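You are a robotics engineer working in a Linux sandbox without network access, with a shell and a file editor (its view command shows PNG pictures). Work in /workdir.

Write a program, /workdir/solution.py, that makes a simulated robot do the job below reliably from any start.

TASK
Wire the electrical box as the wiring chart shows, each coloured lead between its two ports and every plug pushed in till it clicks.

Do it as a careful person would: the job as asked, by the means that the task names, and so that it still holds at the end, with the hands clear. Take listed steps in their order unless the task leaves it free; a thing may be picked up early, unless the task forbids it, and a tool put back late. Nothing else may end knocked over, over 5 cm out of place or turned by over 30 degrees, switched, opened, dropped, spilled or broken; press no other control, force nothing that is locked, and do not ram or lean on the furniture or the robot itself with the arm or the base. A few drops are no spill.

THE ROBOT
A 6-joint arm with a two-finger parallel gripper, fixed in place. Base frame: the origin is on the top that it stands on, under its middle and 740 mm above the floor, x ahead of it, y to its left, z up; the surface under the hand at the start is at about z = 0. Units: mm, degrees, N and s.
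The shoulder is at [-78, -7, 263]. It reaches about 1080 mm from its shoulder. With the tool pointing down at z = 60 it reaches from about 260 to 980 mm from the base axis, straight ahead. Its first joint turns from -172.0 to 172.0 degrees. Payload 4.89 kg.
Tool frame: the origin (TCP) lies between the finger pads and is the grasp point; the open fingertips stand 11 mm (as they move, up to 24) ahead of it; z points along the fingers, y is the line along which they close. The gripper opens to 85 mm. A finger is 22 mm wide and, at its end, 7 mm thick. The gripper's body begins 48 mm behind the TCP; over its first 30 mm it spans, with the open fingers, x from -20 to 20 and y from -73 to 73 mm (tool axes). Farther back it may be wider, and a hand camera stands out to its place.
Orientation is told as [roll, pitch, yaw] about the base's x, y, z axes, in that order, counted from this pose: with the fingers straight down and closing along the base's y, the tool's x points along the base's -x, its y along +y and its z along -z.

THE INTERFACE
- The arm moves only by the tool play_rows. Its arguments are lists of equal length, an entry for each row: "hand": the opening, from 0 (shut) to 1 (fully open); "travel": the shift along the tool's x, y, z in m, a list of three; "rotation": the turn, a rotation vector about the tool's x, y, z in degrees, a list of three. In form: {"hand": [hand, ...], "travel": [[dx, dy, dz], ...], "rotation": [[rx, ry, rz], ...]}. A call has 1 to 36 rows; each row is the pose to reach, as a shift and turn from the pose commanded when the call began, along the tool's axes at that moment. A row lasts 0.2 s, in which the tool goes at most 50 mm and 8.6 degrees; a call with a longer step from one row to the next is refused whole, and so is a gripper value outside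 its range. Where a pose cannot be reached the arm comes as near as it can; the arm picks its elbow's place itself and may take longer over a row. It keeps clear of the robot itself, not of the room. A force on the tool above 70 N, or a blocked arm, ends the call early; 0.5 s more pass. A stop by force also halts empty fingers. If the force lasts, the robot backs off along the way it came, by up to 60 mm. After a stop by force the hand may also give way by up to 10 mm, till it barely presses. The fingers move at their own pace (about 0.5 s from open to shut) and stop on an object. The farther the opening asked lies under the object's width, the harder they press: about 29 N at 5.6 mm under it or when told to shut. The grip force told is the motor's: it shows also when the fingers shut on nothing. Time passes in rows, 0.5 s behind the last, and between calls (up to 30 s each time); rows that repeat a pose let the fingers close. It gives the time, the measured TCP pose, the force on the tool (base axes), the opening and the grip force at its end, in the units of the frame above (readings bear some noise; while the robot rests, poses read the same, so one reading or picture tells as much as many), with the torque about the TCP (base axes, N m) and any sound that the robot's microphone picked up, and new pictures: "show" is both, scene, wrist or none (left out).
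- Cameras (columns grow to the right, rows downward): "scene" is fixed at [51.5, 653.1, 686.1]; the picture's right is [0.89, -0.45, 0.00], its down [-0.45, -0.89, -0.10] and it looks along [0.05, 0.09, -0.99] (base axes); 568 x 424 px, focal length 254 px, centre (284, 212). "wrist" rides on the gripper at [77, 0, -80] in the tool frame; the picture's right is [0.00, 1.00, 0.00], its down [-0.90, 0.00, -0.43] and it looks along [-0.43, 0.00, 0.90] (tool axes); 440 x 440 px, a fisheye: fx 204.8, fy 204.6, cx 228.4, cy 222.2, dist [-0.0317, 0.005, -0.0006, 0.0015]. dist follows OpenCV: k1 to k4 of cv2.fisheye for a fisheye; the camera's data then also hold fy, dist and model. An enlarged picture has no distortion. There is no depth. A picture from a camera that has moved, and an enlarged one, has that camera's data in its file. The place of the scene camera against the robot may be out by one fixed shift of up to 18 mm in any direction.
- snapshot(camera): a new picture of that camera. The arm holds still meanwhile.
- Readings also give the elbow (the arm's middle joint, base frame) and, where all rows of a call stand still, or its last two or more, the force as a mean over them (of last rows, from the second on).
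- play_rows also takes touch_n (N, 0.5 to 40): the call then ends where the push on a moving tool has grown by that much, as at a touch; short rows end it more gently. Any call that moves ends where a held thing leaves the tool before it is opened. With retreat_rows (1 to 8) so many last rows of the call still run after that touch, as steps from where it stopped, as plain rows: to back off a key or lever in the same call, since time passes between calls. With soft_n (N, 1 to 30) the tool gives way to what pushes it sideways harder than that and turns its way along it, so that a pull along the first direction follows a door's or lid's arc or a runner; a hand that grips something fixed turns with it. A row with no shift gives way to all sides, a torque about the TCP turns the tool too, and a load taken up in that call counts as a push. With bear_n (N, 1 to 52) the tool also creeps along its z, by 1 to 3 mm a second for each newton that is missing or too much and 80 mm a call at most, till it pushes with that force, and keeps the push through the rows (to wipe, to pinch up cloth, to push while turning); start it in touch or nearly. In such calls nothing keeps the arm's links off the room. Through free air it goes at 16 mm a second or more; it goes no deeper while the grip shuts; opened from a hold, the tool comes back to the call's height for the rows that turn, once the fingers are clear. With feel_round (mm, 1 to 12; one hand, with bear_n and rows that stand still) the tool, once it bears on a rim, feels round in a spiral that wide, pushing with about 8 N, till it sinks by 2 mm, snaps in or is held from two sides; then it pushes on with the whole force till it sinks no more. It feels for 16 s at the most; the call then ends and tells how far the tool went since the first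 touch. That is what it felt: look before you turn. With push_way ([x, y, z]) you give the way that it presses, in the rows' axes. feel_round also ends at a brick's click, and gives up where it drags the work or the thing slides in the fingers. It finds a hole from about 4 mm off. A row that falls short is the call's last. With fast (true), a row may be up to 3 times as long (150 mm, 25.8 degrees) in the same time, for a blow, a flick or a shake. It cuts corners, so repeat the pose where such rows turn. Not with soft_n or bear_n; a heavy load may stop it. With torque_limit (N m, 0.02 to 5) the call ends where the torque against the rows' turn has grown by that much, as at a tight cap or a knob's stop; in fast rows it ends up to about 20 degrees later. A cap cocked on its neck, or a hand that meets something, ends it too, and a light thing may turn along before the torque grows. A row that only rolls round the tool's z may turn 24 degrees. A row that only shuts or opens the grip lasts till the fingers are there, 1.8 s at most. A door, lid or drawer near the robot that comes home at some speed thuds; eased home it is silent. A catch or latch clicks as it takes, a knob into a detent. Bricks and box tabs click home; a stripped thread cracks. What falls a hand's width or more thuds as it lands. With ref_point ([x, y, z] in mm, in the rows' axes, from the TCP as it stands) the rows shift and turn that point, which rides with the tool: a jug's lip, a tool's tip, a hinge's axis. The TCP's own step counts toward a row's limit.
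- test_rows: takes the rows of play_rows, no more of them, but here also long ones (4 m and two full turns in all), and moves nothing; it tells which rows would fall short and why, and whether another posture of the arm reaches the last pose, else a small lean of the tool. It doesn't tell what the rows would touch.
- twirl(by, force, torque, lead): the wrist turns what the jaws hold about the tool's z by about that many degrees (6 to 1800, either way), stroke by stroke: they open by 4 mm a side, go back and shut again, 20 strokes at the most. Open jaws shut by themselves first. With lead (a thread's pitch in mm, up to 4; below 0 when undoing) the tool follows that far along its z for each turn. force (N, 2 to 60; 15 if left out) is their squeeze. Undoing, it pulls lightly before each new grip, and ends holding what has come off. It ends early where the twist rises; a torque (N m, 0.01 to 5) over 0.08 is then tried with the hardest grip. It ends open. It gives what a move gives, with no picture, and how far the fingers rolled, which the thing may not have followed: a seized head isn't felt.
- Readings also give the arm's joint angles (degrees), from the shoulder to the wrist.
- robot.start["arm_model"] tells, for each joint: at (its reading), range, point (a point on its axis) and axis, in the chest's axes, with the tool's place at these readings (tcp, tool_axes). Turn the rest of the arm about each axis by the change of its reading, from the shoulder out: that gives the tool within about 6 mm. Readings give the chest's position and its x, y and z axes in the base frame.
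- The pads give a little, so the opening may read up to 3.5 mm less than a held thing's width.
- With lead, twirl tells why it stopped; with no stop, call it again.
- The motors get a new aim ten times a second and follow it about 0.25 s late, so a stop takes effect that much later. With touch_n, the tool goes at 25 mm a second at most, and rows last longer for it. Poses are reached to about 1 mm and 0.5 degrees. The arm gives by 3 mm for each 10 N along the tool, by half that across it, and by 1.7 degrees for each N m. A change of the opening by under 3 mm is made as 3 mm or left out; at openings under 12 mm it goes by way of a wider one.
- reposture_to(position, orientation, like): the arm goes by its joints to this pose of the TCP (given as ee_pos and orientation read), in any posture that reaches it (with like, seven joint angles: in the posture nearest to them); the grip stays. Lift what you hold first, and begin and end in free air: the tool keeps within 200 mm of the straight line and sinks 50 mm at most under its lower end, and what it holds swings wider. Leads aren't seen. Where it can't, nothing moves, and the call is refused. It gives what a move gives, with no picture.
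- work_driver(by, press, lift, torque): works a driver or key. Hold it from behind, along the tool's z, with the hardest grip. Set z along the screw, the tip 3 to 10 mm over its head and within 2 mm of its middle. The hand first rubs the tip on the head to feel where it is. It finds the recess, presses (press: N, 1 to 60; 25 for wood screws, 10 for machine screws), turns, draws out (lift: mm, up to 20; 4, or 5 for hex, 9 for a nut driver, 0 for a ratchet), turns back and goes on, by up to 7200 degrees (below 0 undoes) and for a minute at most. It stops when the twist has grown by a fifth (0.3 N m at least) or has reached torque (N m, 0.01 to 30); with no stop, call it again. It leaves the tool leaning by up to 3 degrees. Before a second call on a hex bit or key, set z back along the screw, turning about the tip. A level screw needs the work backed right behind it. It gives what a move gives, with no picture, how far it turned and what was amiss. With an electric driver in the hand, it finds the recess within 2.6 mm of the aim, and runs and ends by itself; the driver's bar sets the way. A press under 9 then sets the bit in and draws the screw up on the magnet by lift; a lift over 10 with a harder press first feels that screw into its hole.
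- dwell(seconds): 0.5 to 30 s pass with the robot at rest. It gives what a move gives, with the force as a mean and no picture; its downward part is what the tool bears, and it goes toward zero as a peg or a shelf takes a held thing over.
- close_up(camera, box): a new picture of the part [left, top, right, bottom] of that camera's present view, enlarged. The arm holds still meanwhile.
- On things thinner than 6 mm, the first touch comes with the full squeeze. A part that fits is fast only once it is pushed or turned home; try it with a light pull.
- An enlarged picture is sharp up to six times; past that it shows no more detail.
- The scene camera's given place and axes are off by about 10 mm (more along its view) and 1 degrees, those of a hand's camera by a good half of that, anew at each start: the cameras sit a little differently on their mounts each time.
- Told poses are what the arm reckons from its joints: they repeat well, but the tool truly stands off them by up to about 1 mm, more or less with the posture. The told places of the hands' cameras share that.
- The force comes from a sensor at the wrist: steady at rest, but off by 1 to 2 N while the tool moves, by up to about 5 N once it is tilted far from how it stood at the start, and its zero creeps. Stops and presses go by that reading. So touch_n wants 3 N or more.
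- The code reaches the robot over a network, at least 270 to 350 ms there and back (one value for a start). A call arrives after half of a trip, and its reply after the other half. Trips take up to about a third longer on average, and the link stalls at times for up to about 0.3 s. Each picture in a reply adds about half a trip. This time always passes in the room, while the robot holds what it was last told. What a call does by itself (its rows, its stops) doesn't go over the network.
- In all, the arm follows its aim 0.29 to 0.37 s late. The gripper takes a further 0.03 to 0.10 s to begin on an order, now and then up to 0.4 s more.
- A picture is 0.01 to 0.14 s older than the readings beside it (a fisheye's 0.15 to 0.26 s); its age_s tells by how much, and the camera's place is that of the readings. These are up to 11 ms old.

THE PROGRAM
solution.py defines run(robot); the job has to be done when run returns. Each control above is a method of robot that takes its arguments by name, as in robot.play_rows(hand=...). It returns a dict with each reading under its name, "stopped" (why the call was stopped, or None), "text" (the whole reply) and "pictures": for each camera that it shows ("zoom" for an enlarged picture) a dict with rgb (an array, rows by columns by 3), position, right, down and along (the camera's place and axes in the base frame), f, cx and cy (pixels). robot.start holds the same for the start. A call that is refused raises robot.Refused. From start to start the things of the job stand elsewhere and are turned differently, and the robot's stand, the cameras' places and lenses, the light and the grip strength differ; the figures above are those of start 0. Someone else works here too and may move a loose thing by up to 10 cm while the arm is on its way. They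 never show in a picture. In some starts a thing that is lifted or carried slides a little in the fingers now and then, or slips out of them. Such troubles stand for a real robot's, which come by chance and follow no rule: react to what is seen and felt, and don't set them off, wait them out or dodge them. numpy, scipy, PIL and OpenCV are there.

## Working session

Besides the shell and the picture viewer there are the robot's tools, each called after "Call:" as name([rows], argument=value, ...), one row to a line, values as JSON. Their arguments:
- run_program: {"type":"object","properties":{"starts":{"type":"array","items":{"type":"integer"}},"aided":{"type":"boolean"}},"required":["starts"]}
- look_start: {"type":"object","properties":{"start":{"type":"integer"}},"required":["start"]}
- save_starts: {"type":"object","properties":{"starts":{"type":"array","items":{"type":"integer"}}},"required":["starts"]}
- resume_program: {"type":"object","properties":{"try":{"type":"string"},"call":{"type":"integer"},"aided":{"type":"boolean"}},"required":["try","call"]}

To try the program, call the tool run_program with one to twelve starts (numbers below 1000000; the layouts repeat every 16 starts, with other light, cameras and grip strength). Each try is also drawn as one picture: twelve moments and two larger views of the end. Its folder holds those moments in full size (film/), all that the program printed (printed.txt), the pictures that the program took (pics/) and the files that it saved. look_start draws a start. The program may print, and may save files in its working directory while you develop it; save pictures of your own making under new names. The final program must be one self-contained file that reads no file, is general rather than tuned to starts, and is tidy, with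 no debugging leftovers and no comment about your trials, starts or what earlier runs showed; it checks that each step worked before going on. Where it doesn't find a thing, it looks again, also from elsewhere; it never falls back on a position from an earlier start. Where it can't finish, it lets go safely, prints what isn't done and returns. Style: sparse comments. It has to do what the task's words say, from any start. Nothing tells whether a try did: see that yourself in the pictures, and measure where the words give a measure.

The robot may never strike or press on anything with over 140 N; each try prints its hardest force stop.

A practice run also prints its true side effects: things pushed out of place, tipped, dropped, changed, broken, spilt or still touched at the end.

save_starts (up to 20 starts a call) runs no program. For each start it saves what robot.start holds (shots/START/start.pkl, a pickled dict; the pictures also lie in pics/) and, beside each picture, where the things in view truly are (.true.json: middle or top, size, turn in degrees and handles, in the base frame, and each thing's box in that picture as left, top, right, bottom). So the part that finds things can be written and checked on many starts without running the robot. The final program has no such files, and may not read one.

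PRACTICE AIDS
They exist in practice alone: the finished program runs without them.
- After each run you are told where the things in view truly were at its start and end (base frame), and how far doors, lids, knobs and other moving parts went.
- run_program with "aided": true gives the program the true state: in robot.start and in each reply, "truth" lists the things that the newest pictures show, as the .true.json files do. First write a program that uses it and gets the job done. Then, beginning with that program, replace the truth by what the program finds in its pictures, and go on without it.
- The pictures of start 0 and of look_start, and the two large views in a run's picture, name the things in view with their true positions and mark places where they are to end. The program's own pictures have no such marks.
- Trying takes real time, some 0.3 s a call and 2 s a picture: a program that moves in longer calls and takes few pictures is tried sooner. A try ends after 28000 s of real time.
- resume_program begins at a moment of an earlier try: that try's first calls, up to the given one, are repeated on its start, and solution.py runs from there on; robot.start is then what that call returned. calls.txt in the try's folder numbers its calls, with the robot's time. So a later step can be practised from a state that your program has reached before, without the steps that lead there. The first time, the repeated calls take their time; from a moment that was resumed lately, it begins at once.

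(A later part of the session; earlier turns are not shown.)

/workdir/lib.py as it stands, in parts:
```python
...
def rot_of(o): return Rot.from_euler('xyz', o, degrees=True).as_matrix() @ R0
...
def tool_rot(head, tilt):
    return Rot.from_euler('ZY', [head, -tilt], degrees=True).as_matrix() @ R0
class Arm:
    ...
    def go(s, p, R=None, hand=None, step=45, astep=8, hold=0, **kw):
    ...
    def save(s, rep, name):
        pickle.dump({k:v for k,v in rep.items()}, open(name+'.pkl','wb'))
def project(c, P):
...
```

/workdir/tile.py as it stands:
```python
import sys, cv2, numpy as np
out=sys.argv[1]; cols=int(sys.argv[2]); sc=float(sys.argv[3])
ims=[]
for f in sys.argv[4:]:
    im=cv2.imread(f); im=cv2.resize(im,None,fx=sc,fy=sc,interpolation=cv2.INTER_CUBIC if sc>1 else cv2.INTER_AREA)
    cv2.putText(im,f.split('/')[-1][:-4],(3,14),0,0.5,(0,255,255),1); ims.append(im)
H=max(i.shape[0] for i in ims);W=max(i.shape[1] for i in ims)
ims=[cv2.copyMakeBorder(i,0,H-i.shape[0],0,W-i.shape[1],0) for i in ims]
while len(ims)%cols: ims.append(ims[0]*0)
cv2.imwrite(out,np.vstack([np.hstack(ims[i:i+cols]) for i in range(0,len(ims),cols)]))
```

View /workdir/v/t.png

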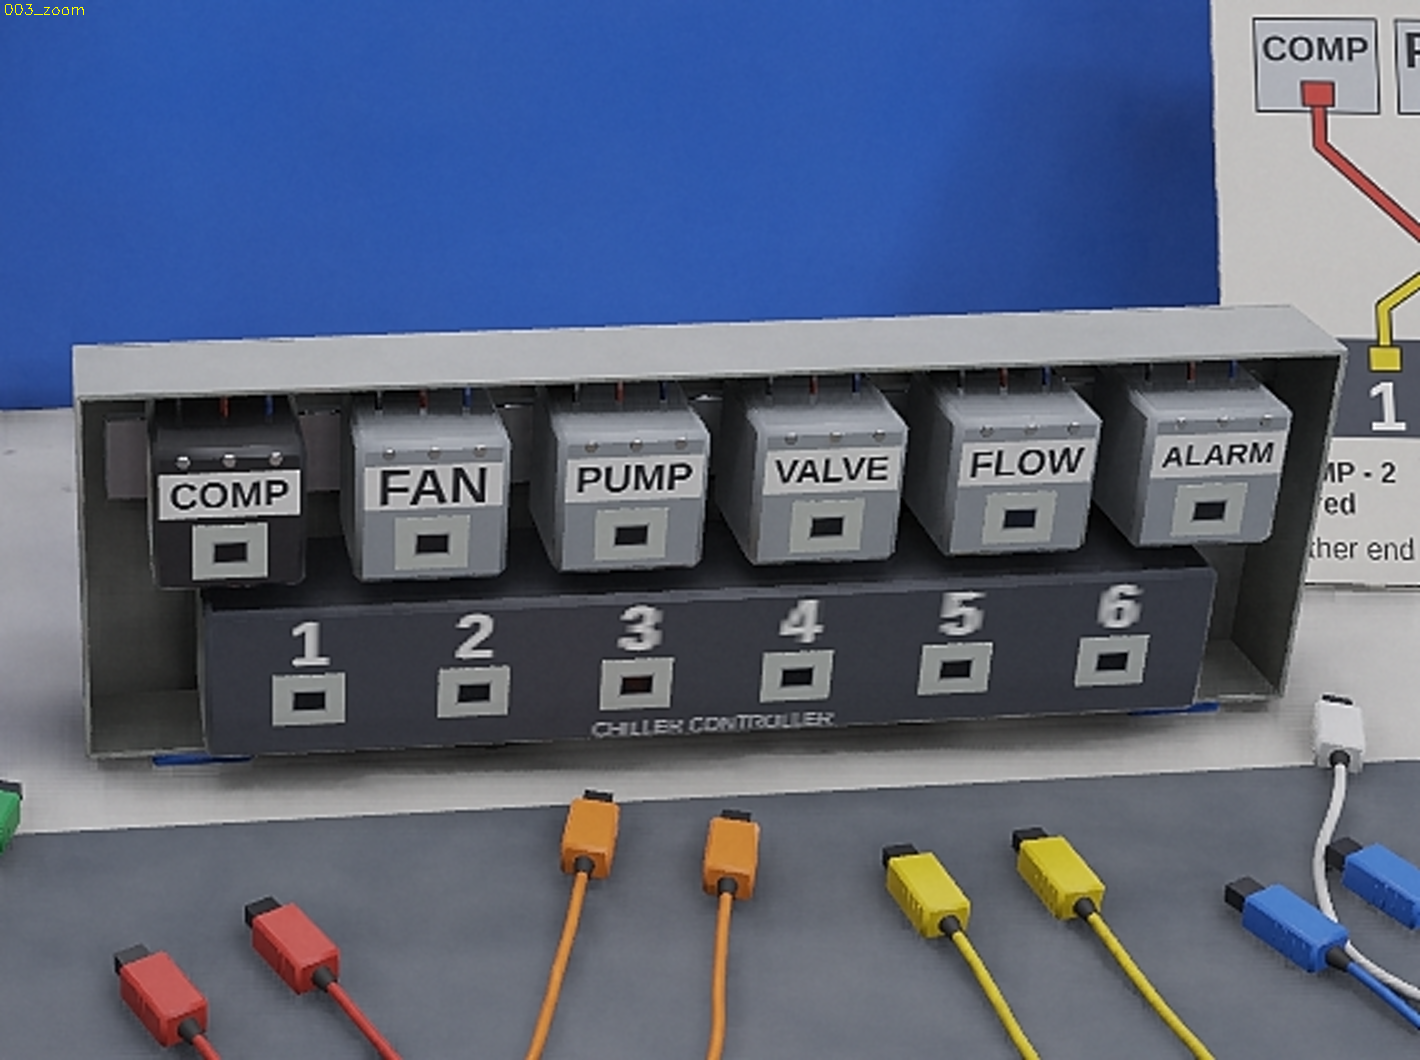

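```bash
cd /workdir && cat > exp1.py <<'E'
def zoom_at(robot, cam, P, half):
    u,v = project(cam, P)
    u=min(max(u,half),440-half); v=min(max(v,half),440-half)
    return robot.close_up(camera='wrist', box=[int(u-half),int(v-half),int(u+half),int(v+half)])
def run(robot):
    a = Arm(robot)
    w=robot.start['pictures']['wrist']
    Rc=a.R.T@np.stack([w['right'],w['down'],w['along']],1); tc=a.R.T@(w['position']-a.p)
    def cam():
        M=a.R@Rc; return dict(w, position=a.p+a.R@tc, right=M[:,0],down=M[:,1],along=M[:,2])
    k=0
    for p,R,P,h in [([657,0,200],tool_rot(90,35),[657,184,60],130),
                  ([560,60,140],tool_rot(90,45),[560,184,66],90),
                  ([760,60,140],tool_rot(90,45),[760,184,66],90),
                  ([600,60,150],tool_rot(50,35),[690,184,66],90),
                  ([720,60,150],tool_rot(130,35),[620,184,66],90),
                  ([657,60,230],tool_rot(90,5),[657,184,66],90),
                  ([657,40,130],tool_rot(-90,-75),[657,184,66],90),
                  ]:
        if k==6: a.go([657,0,230],tool_rot(0,0)); a.go([657,0,230],tool_rot(-90,0))
        r=a.go(p,R); print(r['text'])
        r2=zoom_at(robot,cam(),P,h); r2['pose']=r; a.save(r2,f'c{k}'); k+=1
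    a.go([657,0,230],tool_rot(-90,0))
    r=a.go([704,60,150],tool_rot(-90,0))
    r2=zoom_at(robot,cam(),[704,78,7],40); r2['pose']=r; a.save(r2,f'c{k}'); k+=1
    r=a.go([704,60,70],tool_rot(0,0))
    r2=zoom_at(robot,cam(),[704,78,7],50); r2['pose']=r; a.save(r2,f'c{k}'); k+=1
E
cat lib.py exp1.py > solution.py
```

```text
(no output)
```

Call:
run_program(starts=[6])

```text
start 6: the program ran to its end; ended at 38 s after 21 calls; force stops 0; side effects: none; picture: runs/004_start6/film.png
truly, at the start (base frame, mm): green lead middle [309.0, 60.0, 3.0]; green plug middle [318.0, 167.0, 7.0], turned -19.0 degrees; green plug middle [367.0, 150.0, 7.0], turned -19.0 degrees; red lead middle [494.0, -37.0, 3.0]; red plug middle [425.0, 46.0, 7.0], turned 26.0 degrees; red plug middle [472.0, 68.0, 7.0], turned 26.0 degrees; orange lead middle [582.0, 17.0, 3.0]; orange plug middle [592.0, 123.0, 7.0], turned -19.0 degrees; orange plug middle [641.0, 106.0, 7.0], turned -19.0 degrees; yellow lead middle [741.0, -22.0, 3.0]; yellow plug middle [704.0, 78.0, 7.0], turned 6.0 degrees; yellow plug middle [755.0, 84.0, 7.0], turned 6.0 degrees; blue lead middle [889.0, -39.0, 3.0]; blue plug middle [825.0, 47.0, 7.0], turned 23.0 degrees; blue plug middle [873.0, 67.0, 7.0], turned 23.0 degrees; white lead middle [888.0, 58.0, 4.0]
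truly, at the end (base frame, mm): green lead middle [309.0, 60.0, 3.0]; green plug middle [318.0, 167.0, 7.0], turned -19.0 degrees; green plug middle [367.0, 150.0, 7.0], turned -19.0 degrees; red lead middle [494.0, -37.0, 3.0]; red plug middle [425.0, 46.0, 7.0], turned 26.0 degrees; red plug middle [472.0, 68.0, 7.0], turned 26.0 degrees; orange lead middle [582.0, 17.0, 3.0]; orange plug middle [592.0, 123.0, 7.0], turned -19.0 degrees; orange plug middle [641.0, 106.0, 7.0], turned -19.0 degrees; yellow lead middle [741.0, -22.0, 3.0]; yellow plug middle [704.0, 78.0, 7.0], turned 6.0 degrees; yellow plug middle [755.0, 84.0, 7.0], turned 6.0 degrees; blue lead middle [889.0, -39.0, 3.0]; blue plug middle [825.0, 47.0, 7.0], turned 23.0 degrees; blue plug middle [873.0, 67.0, 7.0], turned 23.0 degrees; white lead middle [888.0, 58.0, 4.0]
0.0], [0.0001, 1.0, 0.0], [0.0, 0.0, 1.0]]
time: 5.5
ee_pos: [559.8, 59.8, 140.4]
orientation: [0.1, -44.8, 89.8]
ft_force: [2.5, -0.7, 0.7]
torque: [0.0, 0.29, 0.28]
grip_width: 85.2
gripper_force: 0.1
joint angles: [-27.7, 21.6, 0.0, 119.4, 116.2, 51.4, -126.3]
elbow: [202.3, -66.1, 658.0]
joints allow a turn about the tool's z of: [300.0, -40.0]
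chest position: [0.0, 0.0, 262.9]
chest axes: [[1.0, 0.0, 0.0], [0.0, 1.0, 0.0], [0.0, 0.0, 1.0]]
time: 8.2
ee_pos: [760.3, 61.7, 139.4]
orientation: [0.6, -44.8, 89.7]
ft_force: [2.2, -1.1, 0.5]
torque: [0.04, 0.24, 0.23]
grip_width: 85.2
gripper_force: 0.0
joint angles: [-19.7, 42.5, 0.0, 83.8, 107.4, 48.7, -116.9]
elbow: [333.2, -89.9, 576.1]
joints allow a turn about the tool's z of: [290.0, -50.0]
chest position: [0.0, 0.0, 262.9]
chest axes: [[1.0, 0.0, 0.0], [0.0, 1.0, 0.0], [0.0, 0.0, 1.0]]
time: 11.0
ee_pos: [599.8, 59.1, 149.1]
orientation: [-0.4, -35.4, 50.4]
ft_force: [1.2, 0.4, 1.5]
torque: [-0.14, 0.24, 0.09]
grip_width: 85.2
gripper_force: 0.0
joint angles: [-23.3, 18.8, 0.0, 131.1, 161.7, 56.4, -70.0]
elbow: [188.3, -48.2, 665.1]
joints allow a turn about the tool's z of: [240.0, -100.0]
chest position: [0.0, 0.0, 262.9]
chest axes: [[1.0, 0.0, 0.0], [0.0, 1.0, 0.0], [0.0, 0.0, 1.0]]
time: 14.7
ee_pos: [720.1, 59.8, 149.6]
orientation: [-0.2, -35.3, 130.2]
ft_force: [0.2, -1.4, -1.2]
torque: [0.24, 0.1, -0.08]
grip_width: 85.2
gripper_force: 0.1
joint angles: [-13.9, 44.6, 0.0, 70.9, 85.8, 70.1, -149.4]
elbow: [351.9, -64.9, 565.2]
joints allow a turn about the tool's z of: [320.0, -20.0]
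chest position: [0.0, 0.0, 262.9]
chest axes: [[1.0, 0.0, 0.0], [0.0, 1.0, 0.0], [0.0, 0.0, 1.0]]
time: 17.7
ee_pos: [657.1, 60.3, 229.8]
orientation: [0.1, -4.9, 89.7]
ft_force: [-0.1, -0.6, 0.0]
torque: [0.08, -0.01, 0.01]
grip_width: 85.2
gripper_force: 0.0
joint angles: [-9.1, 19.5, 0.0, 99.7, 118.3, 85.2, -98.9]
elbow: [201.0, -16.0, 664.0]
joints allow a turn about the tool's z of: [270.0, -70.0]
chest position: [0.0, 0.0, 262.9]
chest axes: [[1.0, 0.0001, 0.0], [-0.0001, 1.0, 0.0], [0.0, 0.0, 1.0]]
time: 28.1
ee_pos: [656.5, 40.0, 130.2]
orientation: [0.5, 74.7, -89.4]
ft_force: [2.5, -1.0, 2.1]
torque: [-0.26, 0.15, 0.37]
grip_width: 85.2
gripper_force: 0.1
joint angles: [-30.3, 44.3, 0.0, 92.5, 75.1, 33.7, 24.1]
elbow: [319.9, -144.0, 567.0]
joints allow a turn about the tool's z of: [150.0, -200.0]
chest position: [0.0, 0.0, 262.9]
chest axes: [[1.0, -0.0001, 0.0], [0.0001, 1.0, 0.0], [0.0, 0.0, 1.0]]
```

```bash
cd /workdir && python3 tile.py v/t.png 3 1.3 $(ls runs/004_start6/pics/*.png | grep -v /000_)
```

```text
(no output)
```

View /workdir/v/t.png

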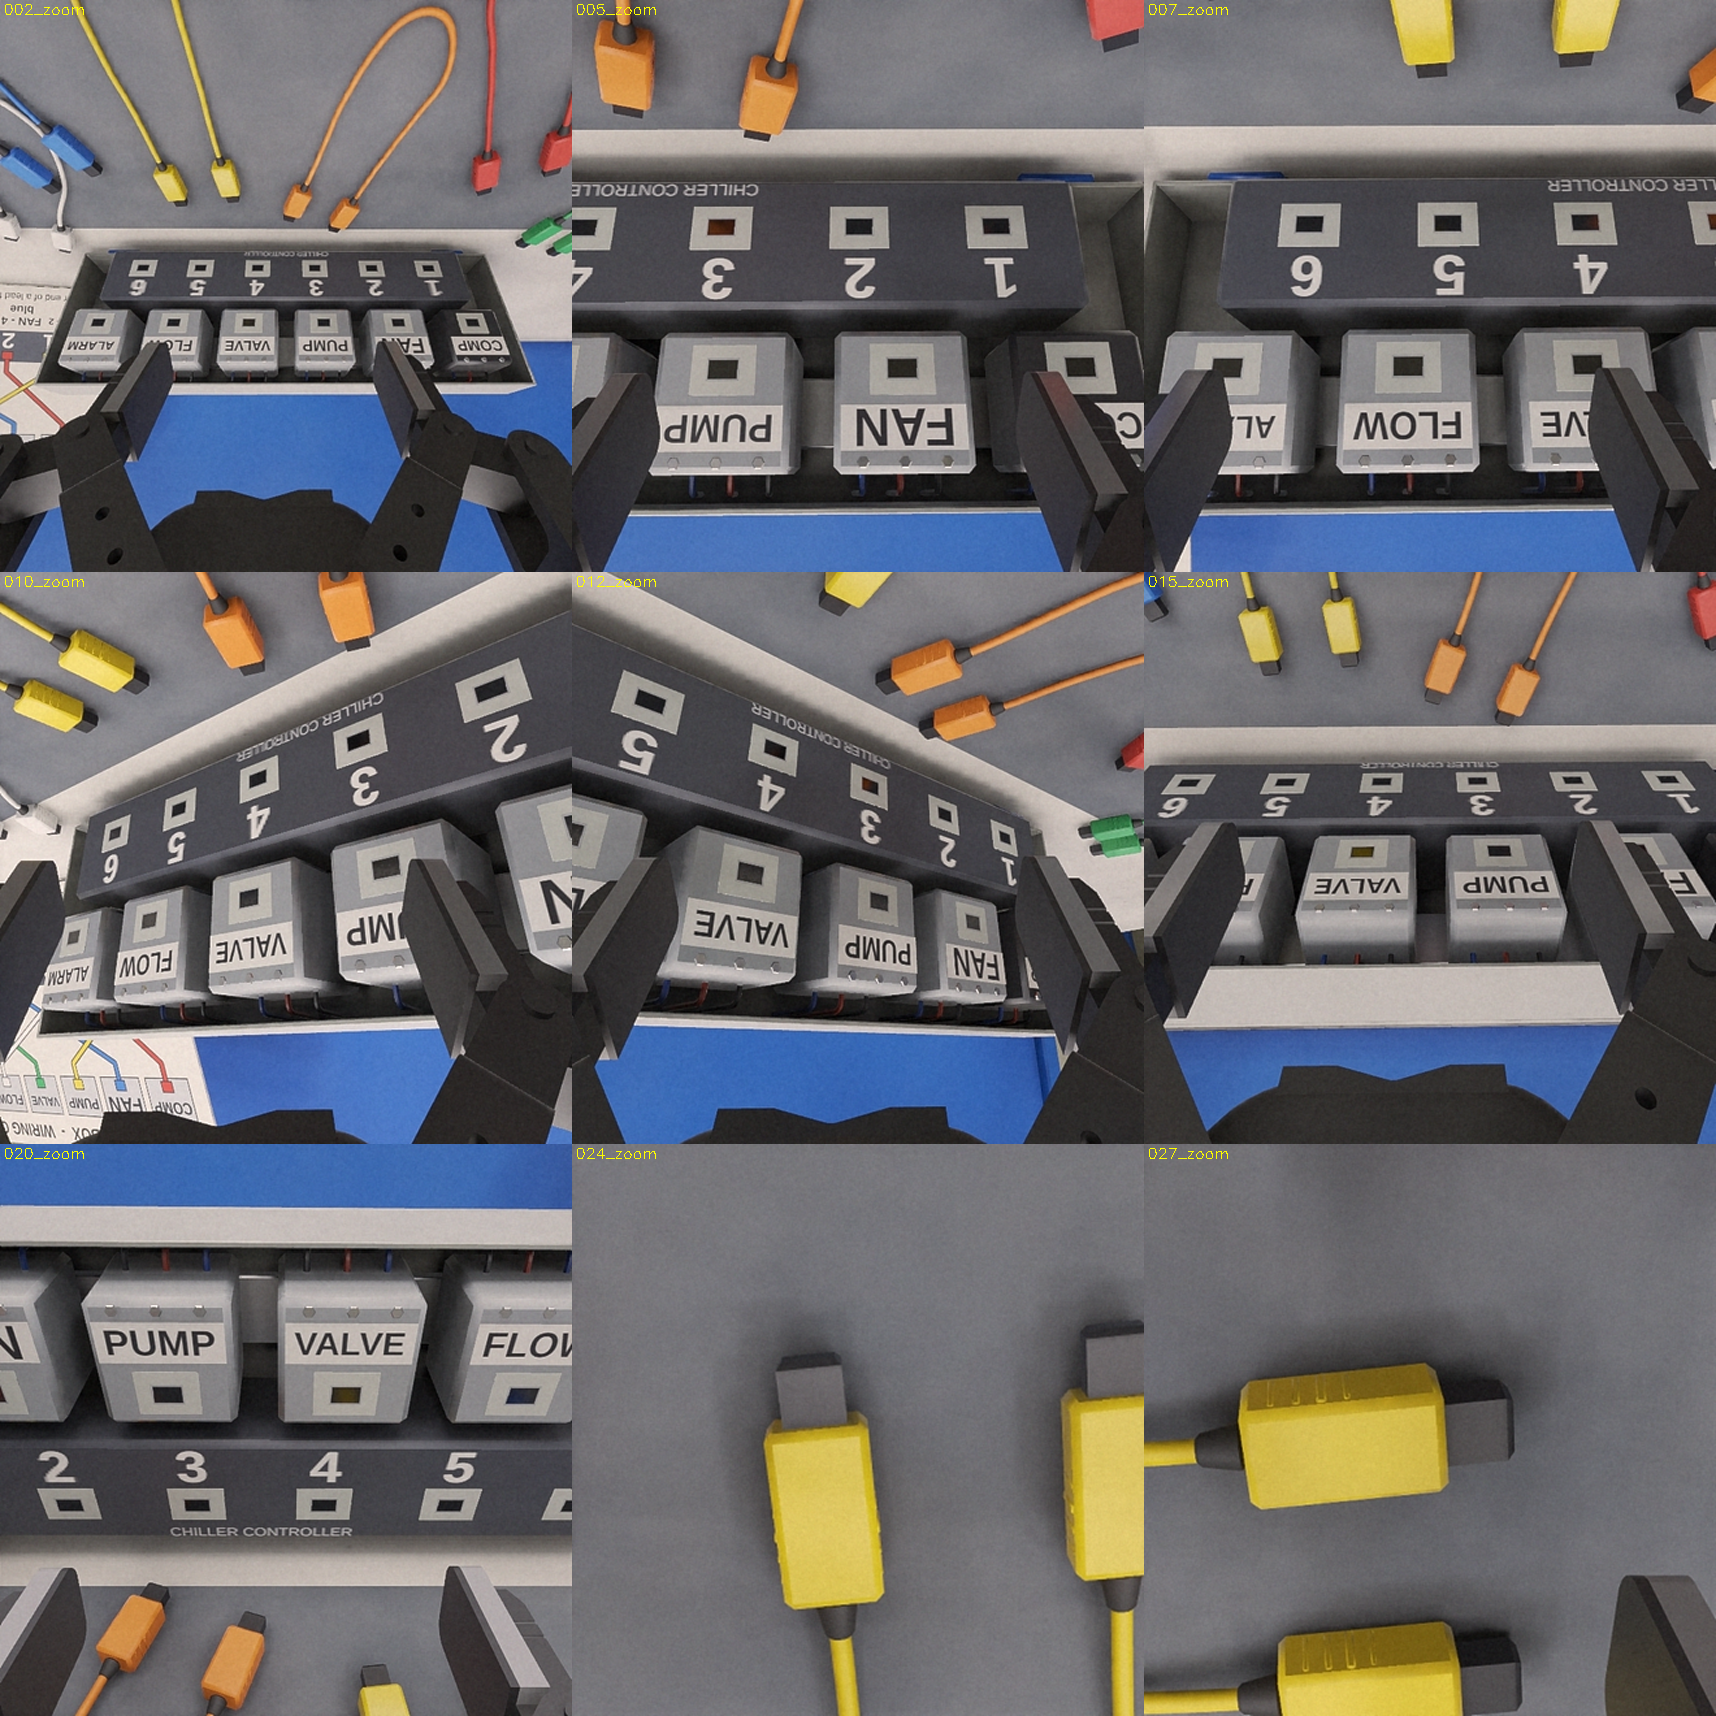

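```bash
cd /workdir && cat >> lib.py <<'E'
def ortho(c,O,U,V,w,h,s):
    u,v=np.meshgrid(np.arange(int(w*s))/s,np.arange(int(h*s))/s)
    P=np.array(O)+u[...,None]*np.array(U)+v[...,None]*np.array(V)
    m=project(c,P).astype(np.float32)
    return cv2.remap(c['rgb'],m[...,0],m[...,1],cv2.INTER_CUBIC)
def L(f):
    r=pickle.load(open(f,'rb')); return list(r['pictures'].values())[0]
E
python3 - <<'E'
from lib import *
ims=[ortho(L(f'runs/004_start6/c{k}.pkl'),[410,184,170],[1,0,0],[0,0,-1],500,175,3)[:,:,::-1] for k in [0,1,6]]
cv2.imwrite('v/t.png',np.vstack(ims))
ims=[ortho(L(f'runs/004_start6/c{k}.pkl'),[670,115,14],[1,0,0],[0,-1,0],70,80,10)[:,:,::-1] for k in [7,8]]
cv2.imwrite('v/t2.png',np.hstack(ims))
E
```

```text
(no output)
```

View /workdir/v/t.png

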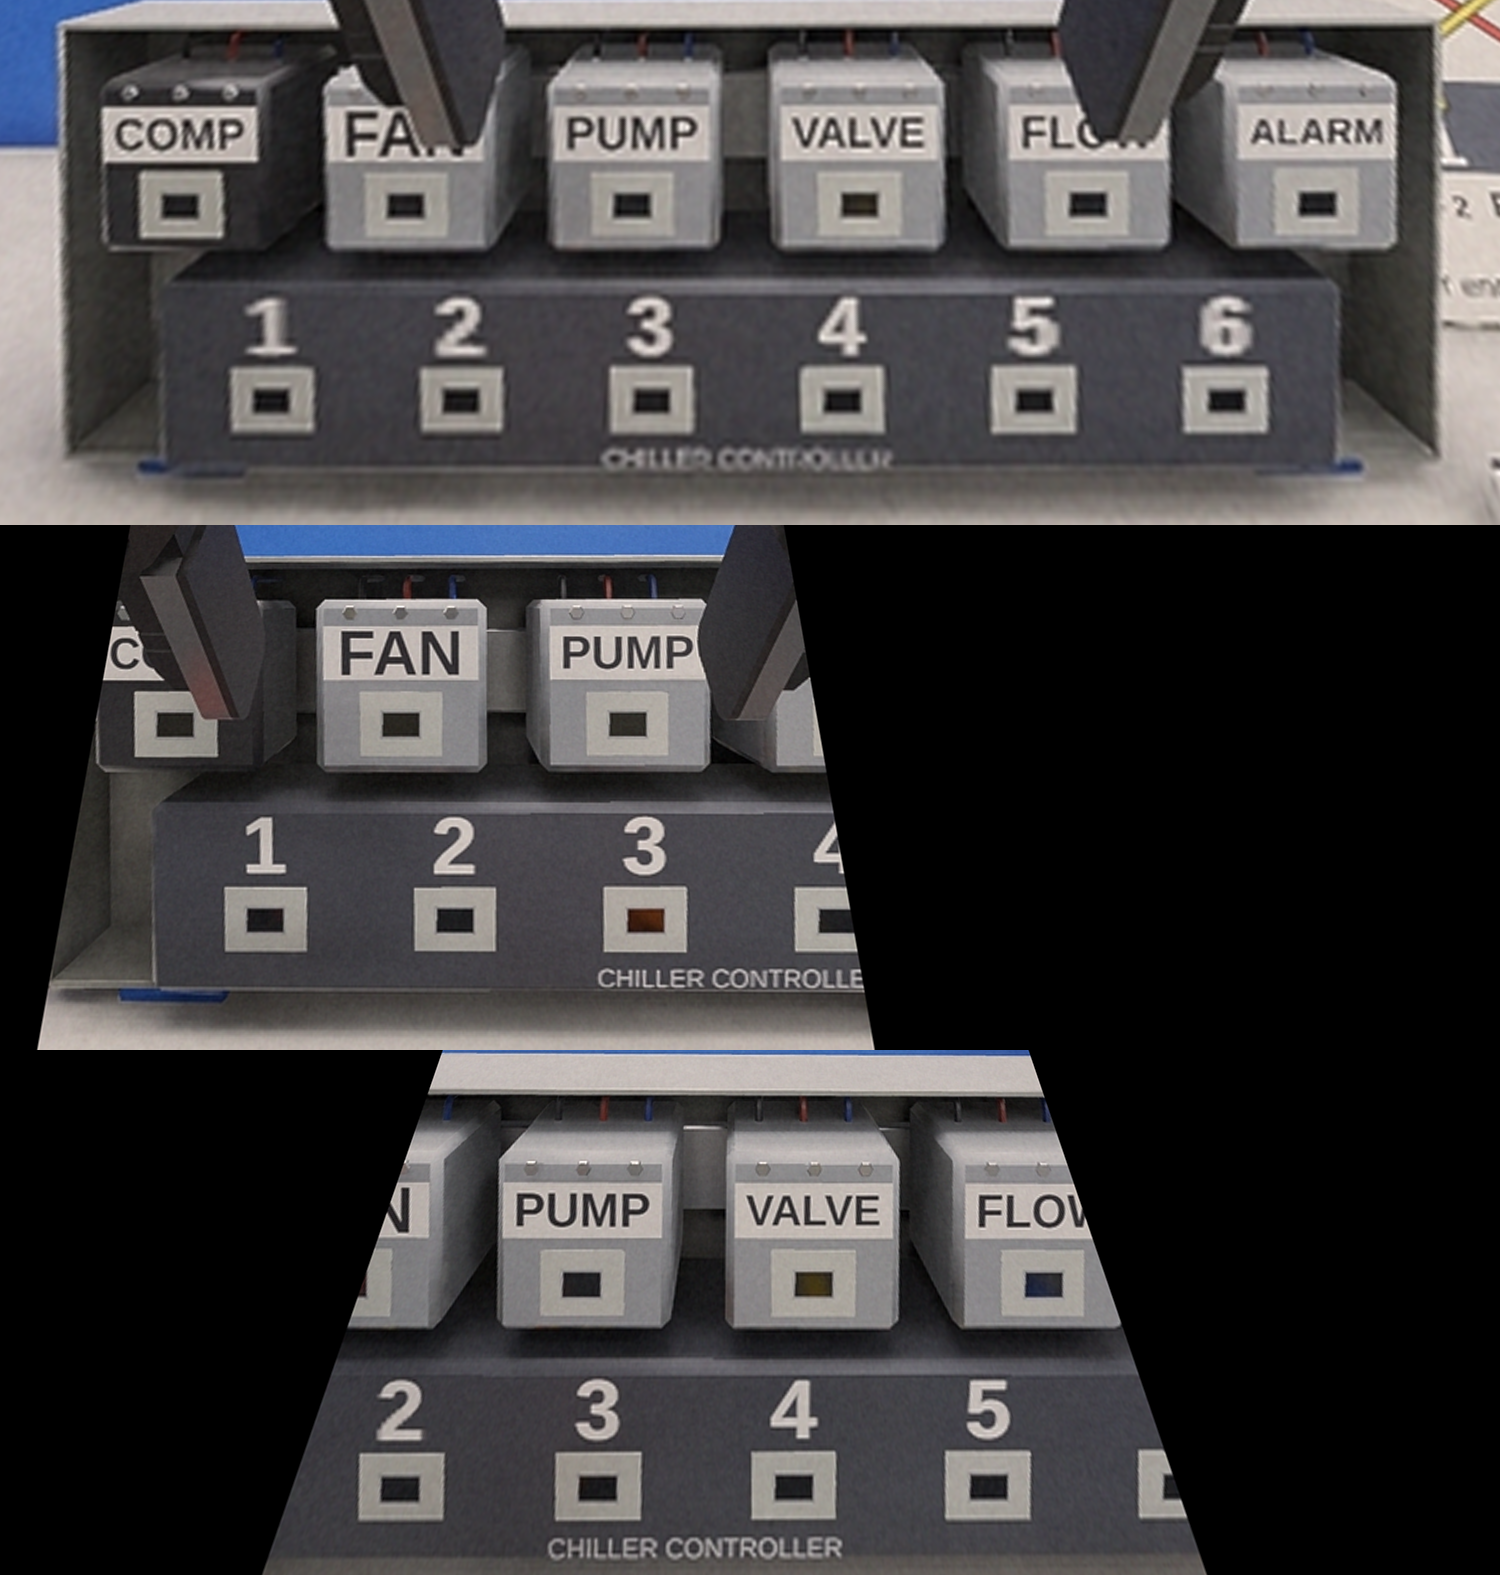

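View /workdir/v/t2.png

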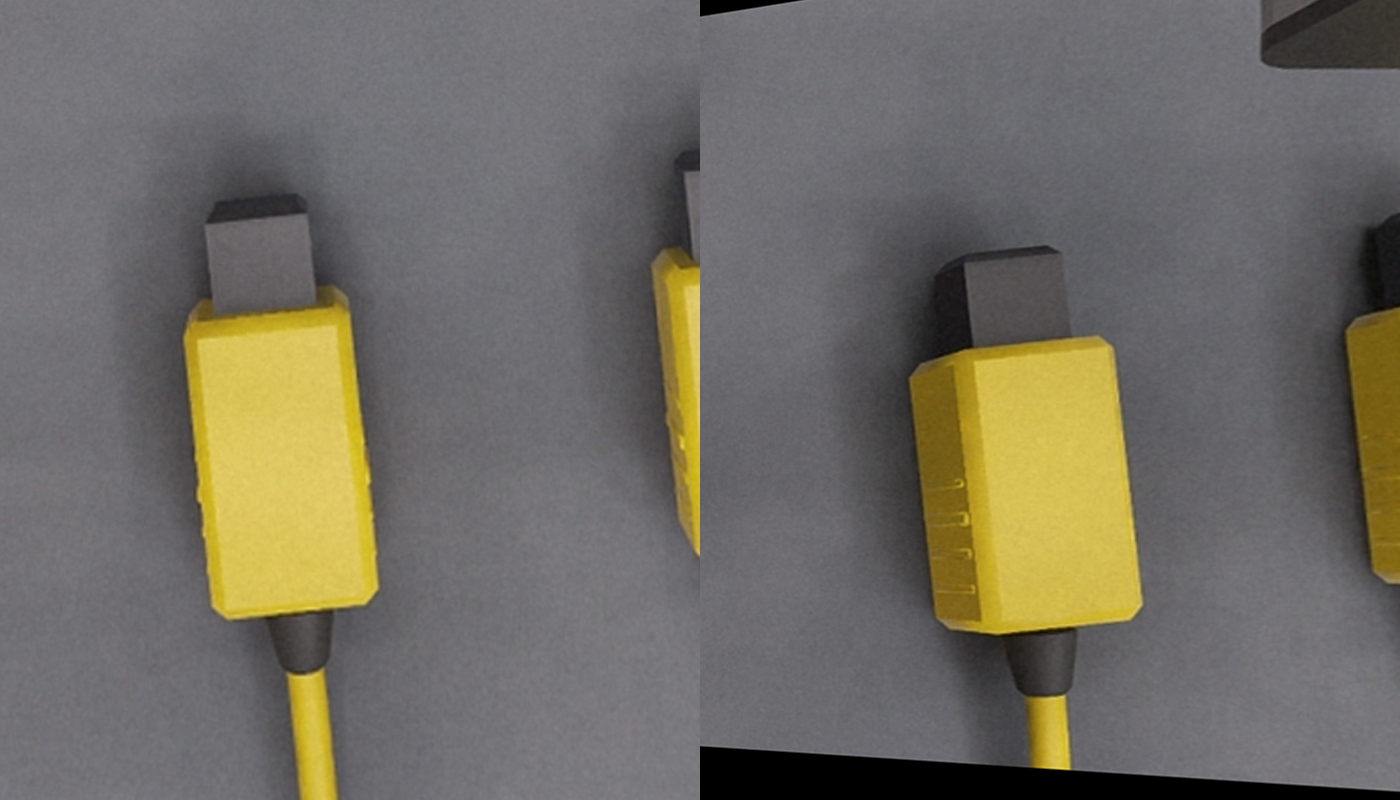

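```bash
cd /workdir && cat > ba.py <<'E'
from lib import *
from scipy.optimize import least_squares
np.set_printoptions(precision=2,suppress=True,linewidth=150)
D='runs/004_start6'
s0=pickle.load(open('shots/6/start.pkl','rb'))
views=[]
for k in range(7):
    r=pickle.load(open(f'{D}/c{k}.pkl','rb')); c=list(r['pictures'].values())[0]
    R=rot_of(r['pose']['orientation']); p=np.array(r['pose']['ee_pos'])
    M=np.stack([c['right'],c['down'],c['along']],1)
    print(R.T@(c['position']-p), Rot.from_matrix(R.T@M).as_rotvec(degrees=True), c['f'],c['cx'],c['cy'])
    views.append((c,R,p))
def fix(c,R,x):
    dR=R@Rot.from_rotvec(x[3:6],degrees=True).as_matrix()@R.T
    return dict(c,position=c['position']+R@x[:3],right=dR@c['right'],down=dR@c['down'],along=dR@c['along'])
ports=np.array([[657+64*(i-2.5),184,35] for i in range(6)]+[[657+76*(i-2.5),184,101] for i in range(6)],float)
S=4
def templ():
    u,v=np.meshgrid((np.arange(20*S+1)-10*S)/S,(np.arange(16*S+1)-8*S)/S)
    return (1-np.clip((6.2-abs(u))*S+.5,0,1)*np.clip((4.2-abs(v))*S+.5,0,1)).astype(np.float32)
T=cv2.GaussianBlur(templ(),(0,0),1.5)
x=np.zeros(6)
for it in range(3):
    obs=[]
    W=12 if it==0 else 3
    for vi,(c,R,p) in enumerate(views):
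        cf=fix(c,R,x)
        for i,P in enumerate(ports):
            uv=project(cf,P)
            if uv.min()<8 or uv.max()>432: continue
            im=ortho(cf,P+[-10-W,0,8+W],[1,0,0],[0,0,-1],20+2*W+1/S,16+2*W+1/S,S).astype(np.float32).mean(2)
            m=cv2.matchTemplate(im,T,cv2.TM_CCOEFF_NORMED)
            _,mx,_,(a,b)=cv2.minMaxLoc(m)
            if mx<0.88 or min(a,b)==0 or a==m.shape[1]-1 or b==m.shape[0]-1: continue
            da=.5*(m[b,a-1]-m[b,a+1])/(m[b,a-1]-2*mx+m[b,a+1]); db=.5*(m[b-1,a]-m[b+1,a])/(m[b-1,a]-2*mx+m[b+1,a])
            Q=P+[(a+da)/S-W,0,W-(b+db)/S]
            obs.append((vi,i,project(cf,Q),mx))
    def res(z):
        cs=[fix(c,R,z[:6]) for c,R,p in views]; Ps=z[6:].reshape(12,3)
        return np.concatenate([project(cs[vi],Ps[i])-uv for vi,i,uv,_ in obs]+[z[:3]/50,(Ps-ports).ravel()/200])
    o=least_squares(res,np.r_[x,ports.ravel()],loss='soft_l1',f_scale=0.5)
    x=o.x[:6]; ports=o.x[6:].reshape(12,3)
    print(len(obs),x,np.sqrt(np.mean(o.fun**2)))
print(ports); print(np.diff(ports,axis=0))
for (vi,i,uv,mx),r in zip(obs,o.fun.reshape(-1)[:2*len(obs)].reshape(-1,2)): print(vi,i,round(mx,2),r,end=' | ')
J=o.jac; print(np.sqrt(np.diag(np.linalg.inv(J.T@J)))[:9]*0.3)
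pickle.dump((x,ports),open('cal6.pkl','wb'))
ims=[]
for k in [7,8]:
    r=pickle.load(open(f'{D}/c{k}.pkl','rb')); c=list(r['pictures'].values())[0]
    ims.append(ortho(fix(c,rot_of(r['pose']['orientation']),x),[670,115,14],[1,0,0],[0,-1,0],70,80,10)[:,:,::-1])
cv2.imwrite('v/t2.png',np.hstack(ims))
E
python3 ba.py
```

```text
[ 75.51   0.01 -78.23] [-19.92 -19.89  88.41] 236.9 220.8 217.8
[ 75.58  -0.64 -77.87] [-20.2  -19.76  88.49] 423.5 223.9 206.2
[ 75.79   0.15 -78.51] [-19.94 -20.05  88.37] 422.7 224.0 203.4
[ 75.21  -0.72 -77.62] [-20.09 -19.71  88.38] 400.8 197.7 145.1
[ 75.82  -0.45 -77.82] [-20.11 -19.94  88.4 ] 400.4 229.6 143.3
[ 75.36  -0.69 -78.53] [-20.09 -19.79  88.28] 388.8 221.0 118.3
[ 75.88   0.3  -78.09] [-19.8  -20.07  88.41] 419.5 220.9 245.7
39 [  7.57   5.66 -14.52  -0.51   0.54  -0.18] 0.1315403514221745
53 [  7.19   5.04 -14.93  -0.55   0.55  -0.18] 0.16588915398955512
53 [  7.19   5.04 -14.93  -0.55   0.55  -0.18] 0.16573538699631532
[[489.75 169.71  40.72]
 [553.82 169.65  40.65]
 [617.87 169.8   40.49]
 [681.96 169.92  40.5 ]
 [746.09 170.03  40.38]
 [810.41 170.36  40.16]
 [459.94 169.41 106.82]
 [535.99 169.66 106.73]
 [612.02 169.75 106.61]
 [688.07 170.   106.51]
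 [764.29 170.05 106.49]
 [849.08 182.61 100.9 ]]
[[  64.07   -0.07   -0.08]
 [  64.05    0.15   -0.16]
 [  64.1     0.13    0.01]
 [  64.13    0.1    -0.12]
 [  64.32    0.34   -0.21]
 [-350.48   -0.96   66.66]
 [  76.05    0.25   -0.09]
 [  76.03    0.09   -0.12]
 [  76.04    0.25   -0.1 ]
 [  76.22    0.05   -0.02]
 [  84.79   12.56   -5.6 ]]
0 0 0.98 [0.15 0.14] | 0 1 0.98 [0.2  0.08] | 0 2 0.98 [0.26 0.08] | 0 3 0.98 [0.27 0.17] | 0 4 0.98 [0.33 0.12] | 0 5 0.97 [0.33 0.16] | 0 6 0.98 [0.14 0.11] | 0 7 0.98 [0.07 0.14] | 0 8 0.98 [0.13 0.13] | 0 9 0.98 [0.26 0.14] | 0 10 0.98 [0.28 0.2 ] | 0 11 0.99 [ 0. -0.] | 1 0 0.99 [0.06 0.12] | 1 1 0.99 [0.11 0.1 ] | 1 2 0.99 [0.11 0.16] | 1 6 0.95 [-0.06 -0.05] | 1 7 0.99 [-0.    0.16] | 1 8 0.99 [0.1  0.09] | 2 3 0.99 [ 0.13 -0.21] | 2 4 0.99 [ 0.18 -0.3 ] | 2 5 0.99 [ 0.13 -0.39] | 2 10 0.99 [-0.02 -0.54] | 3 1 0.99 [0.06 0.07] | 3 2 0.99 [0.01 0.1 ] | 3 3 0.99 [-0.02  0.25] | 3 4 0.99 [-0.08  0.23] | 3 5 0.99 [-0.04  0.29] | 3 8 0.94 [0.2 0.4] | 3 9 0.99 [0.   0.39] | 3 10 0.99 [-0.15  0.5 ] | 4 0 0.98 [ 0.08 -0.27] | 4 1 0.99 [ 0.16 -0.25] | 4 2 0.99 [-0.02 -0.26] | 4 3 0.99 [-0.12 -0.09] | 4 4 0.99 [-0.17  0.02] | 4 7 0.99 [ 0.01 -0.37] | 4 8 0.99 [-0.   -0.32] | 4 9 0.98 [-0.07 -0.24] | 5 0 0.99 [-0.18  0.03] | 5 1 0.98 [-0.14 -0.17] | 5 2 0.98 [-0.12 -0.19] | 5 3 0.98 [-0.16 -0.05] | 5 4 0.98 [-0.19 -0.09] | 5 5 0.98 [-0.32  0.07] | 5 8 0.99 [-0.43 -0.24] | 5 9 0.99 [-0.32 -0.02] | 6 1 0.99 [ 0.19 -0.09] | 6 2 0.99 [ 0.03 -0.  ] | 6 3 0.99 [-0.09 -0.02] | 6 4 0.99 [-0.09 -0.05] | 6 8 0.99 [-0.03  0.12] | 6 9 0.99 [-0.29  0.14] | 6 10 0.99 [-0.02 -0.06] | [0.23 0.25 0.23 0.05 0.05 0.05 0.23 0.36 0.26]
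```

View /workdir/v/t2.png

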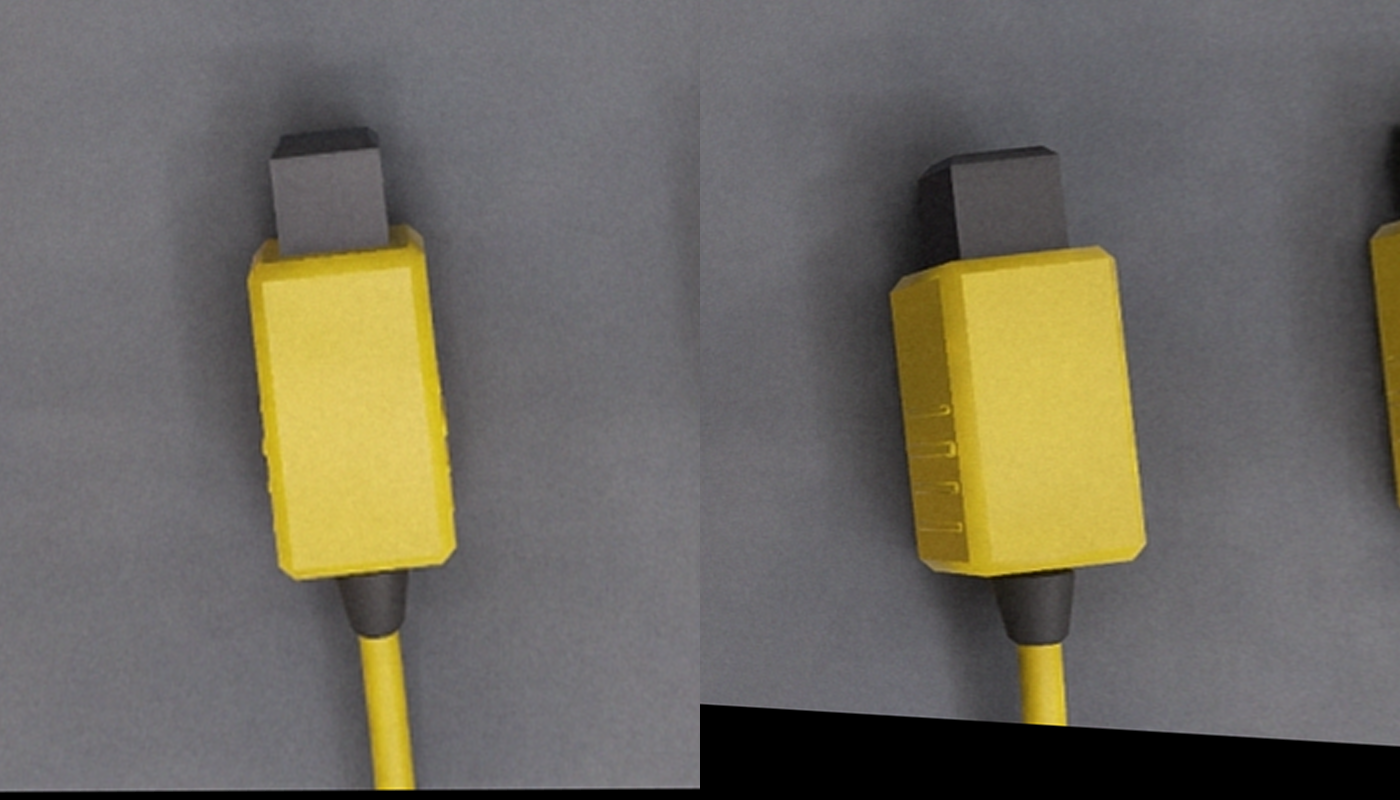

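```bash
cd /workdir && cat > exp2.py <<'E'
def run(robot):
    a = Arm(robot)
    def brief(t,r):
        print(t, r['time'], r['ee_pos'], r['orientation'], 'F',r['ft_force'],'T',r['torque'], 'w',r['grip_width'], r['gripper_force'], r['stopped'], [l for l in r['text'].split('\n') if l.split(':')[0] not in ('time','ee_pos','orientation','ft_force','torque','grip_width','gripper_force','joint angles','elbow','chest position','chest axes',"joints allow a turn about the tool's z of")])
    def sc(P,h=55):
        u,v=project(robot.start['pictures']['scene'],P)
        robot.close_up(camera='scene',box=[int(u-h*1.34),int(v-h),int(u+h*1.34),int(v+h)])
    def wz(n): a.save(robot.close_up(camera='wrist',box=[178,190,278,290]),n)
    def pick(c,head):
        f=np.array([np.cos(np.radians(head)),np.sin(np.radians(head)),0]); R=tool_rot(head,35)
        p=np.array([c[0],c[1],27.])-f*15.5
        brief('above',a.go(p+[0,0,80],R,hand=38/85))
        brief('down',a.go(p,R,step=20,hold=1)); wz('pre')
        brief('close',a.go(p,R,hand=0,hold=2)); wz('held')
        brief('lift',a.go(p+[0,0,50],R,step=20)); wz('lift'); sc(p)
    pick((704,78),96)
    R=tool_rot(90,35)
    brief('carry',a.go([490,60,80],R,step=20)); sc([560,60,30],70)
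    brief('pre',a.go([490,170-37-15,60],R,step=20,hold=2)); wz('pre_ins')
    brief('touch',a.go([490,170-20,60],R,step=3,touch_n=5)); wz('touch')
    for n in (8,14,20,26):
        r=robot.play_rows(hand=[0]*5,travel=[[0,0,0]]*5,rotation=[[0,0,0]]*5,bear_n=n,push_way=list(a.R.T@[0,1,0])); a.last=r
        brief(f'bear{n}',r)
    print(r.keys())
    wz('in'); sc([490,150,40],36)
    brief('open',a.go(a.p,a.R,hand=30/85,hold=2))
    brief('away',a.go(a.p-a.R[:,2]*80,a.R)); robot.snapshot(camera='wrist')
    brief('away',a.go([650,0,250],tool_rot(90,0))); robot.snapshot(camera='wrist'); sc([560,60,30],70)
E
cat lib.py exp2.py > solution.py
```

```text
(no output)
```

Call:
run_program(starts=[6])

```text
start 6: the program ran to its end; ended at 38 s after 26 calls; force stops 0; side effects: none; picture: runs/005_start6/film.png
truly, at the start (base frame, mm): green lead middle [309.0, 60.0, 3.0]; green plug middle [318.0, 167.0, 7.0], turned -19.0 degrees; green plug middle [367.0, 150.0, 7.0], turned -19.0 degrees; red lead middle [494.0, -37.0, 3.0]; red plug middle [425.0, 46.0, 7.0], turned 26.0 degrees; red plug middle [472.0, 68.0, 7.0], turned 26.0 degrees; orange lead middle [582.0, 17.0, 3.0]; orange plug middle [592.0, 123.0, 7.0], turned -19.0 degrees; orange plug middle [641.0, 106.0, 7.0], turned -19.0 degrees; yellow lead middle [741.0, -22.0, 3.0]; yellow plug middle [704.0, 78.0, 7.0], turned 6.0 degrees; yellow plug middle [755.0, 84.0, 7.0], turned 6.0 degrees; blue lead middle [889.0, -39.0, 3.0]; blue plug middle [825.0, 47.0, 7.0], turned 23.0 degrees; blue plug middle [873.0, 67.0, 7.0], turned 23.0 degrees; white lead middle [888.0, 58.0, 4.0]
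truly, at the end (base frame, mm): green lead middle [309.0, 60.0, 3.0]; green plug middle [318.0, 167.0, 7.0], turned -19.0 degrees; green plug middle [367.0, 150.0, 7.0], turned -19.0 degrees; red lead middle [494.0, -37.0, 3.0]; red plug middle [425.0, 46.0, 7.0], turned 26.0 degrees; red plug middle [472.0, 68.0, 7.0], turned 26.0 degrees; orange lead middle [581.0, 17.0, 3.0]; orange plug middle [592.0, 123.0, 7.0], turned -19.0 degrees; orange plug middle [641.0, 106.0, 7.0], turned -19.0 degrees; yellow lead middle [530.0, 28.0, 15.0]; yellow plug middle [490.0, 159.0, 40.0], turned 0.0 degrees; yellow plug middle [668.0, 41.0, 7.0], turned -66.0 degrees; blue lead middle [889.0, -39.0, 3.0]; blue plug middle [825.0, 47.0, 7.0], turned 23.0 degrees; blue plug middle [873.0, 67.0, 7.0], turned 23.0 degrees; white lead middle [888.0, 58.0, 4.0]
above 3.5 [706.1, 62.2, 106.7] [0.0, -35.1, 96.2] F [1.0, -0.5, 0.9] T [-0.03, 0.13, 0.09] w 38.1 0.1 None []
down 5.6 [705.7, 62.8, 27.6] [-0.1, -35.1, 96.1] F [1.1, -0.6, 0.7] T [0.0, 0.14, 0.11] w 38.1 0.1 None []
close 7.8 [705.6, 62.9, 27.4] [-0.1, -35.1, 96.1] F [1.3, -0.8, 1.1] T [-0.02, 0.17, 0.13] w 18.0 43.1 None ['mean force: [1.31, -0.94, 1.01]']
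lift 10.0 [705.2, 63.4, 76.2] [0.1, -34.6, 95.5] F [1.1, -0.9, 0.1] T [0.07, 0.16, 0.11] w 18.0 43.1 None []
carry 14.3 [490.7, 58.7, 80.2] [0.1, -35.0, 90.1] F [1.2, -0.4, 0.7] T [-0.03, 0.17, 0.13] w 18.0 43.2 None []
pre 17.2 [490.0, 117.8, 60.4] [0.1, -35.0, 90.1] F [1.2, -0.8, 1.0] T [0.0, 0.17, 0.12] w 18.0 42.5 None ['mean force: [1.52, -0.6, 0.84]']
touch 20.2 [490.0, 134.1, 60.2] [0.1, -35.0, 90.0] F [2.2, -2.3, -0.9] T [0.22, 0.28, 0.2] w 18.0 42.6 stopped in row 8: the force on the tool changed by as much as was asked; the commanded pose now lies on the row's line, as far along as the tool got ["stopped in row 8: the force on the tool changed by as much as was asked; the commanded pose now lies on the row's line, as far along as the tool got"]
bear8 22.8 [490.3, 134.9, 60.4] [0.1, -34.7, 90.1] F [1.9, -6.1, -0.4] T [0.0, 0.22, 0.18] w 18.0 42.6 None ['mean force: [2.0, -5.69, -0.38]']
bear14 24.9 [490.1, 138.8, 60.7] [-0.3, -34.5, 90.2] F [1.8, -11.4, -0.6] T [-0.24, 0.15, 0.11] w 18.0 41.7 None ['mean force: [2.42, -8.55, -0.63]']
bear20 26.9 [490.3, 143.6, 60.5] [-0.3, -34.6, 90.1] F [2.7, -10.0, -1.1] T [-0.2, 0.16, 0.09] w 18.0 43.1 None ['mean force: [2.0, -11.86, -1.39]', 'heard: snap']
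bear26 28.9 [490.2, 144.5, 61.0] [-0.1, -33.8, 90.1] F [-0.5, -25.5, -2.3] T [-0.48, 0.2, 0.14] w 18.0 42.5 None ['mean force: [0.1, -22.18, -1.91]']
dict_keys(['stopped', 'text', 'time', 'ee_pos', 'orientation', 'ft_force', 'mean force', 'torque', 'grip_width', 'gripper_force', 'joint angles', 'elbow', "joints allow a turn about the tool's z of", 'chest position', 'chest axes', 'pictures'])
open 32.6 [490.1, 144.4, 60.9] [-0.1, -33.9, 90.1] F [1.4, -0.5, -0.1] T [0.06, 0.19, 0.14] w 29.4 0.0 None ['mean force: [0.99, -0.44, 0.11]']
away 34.2 [489.3, 106.0, 125.6] [-0.4, -34.9, 90.1] F [1.4, -0.8, 0.0] T [0.09, 0.2, 0.14] w 29.4 0.0 None []
away 37.0 [651.3, -0.6, 249.2] [0.2, -0.3, 90.0] F [-0.6, -0.9, -0.5] T [0.11, -0.08, 0.0] w 29.4 0.0 None []
```

```bash
cd /workdir && python3 tile.py v/t.png 3 1 $(ls runs/005_start6/pics/*.png | grep -v /000_)
```

```text
(no output)
```

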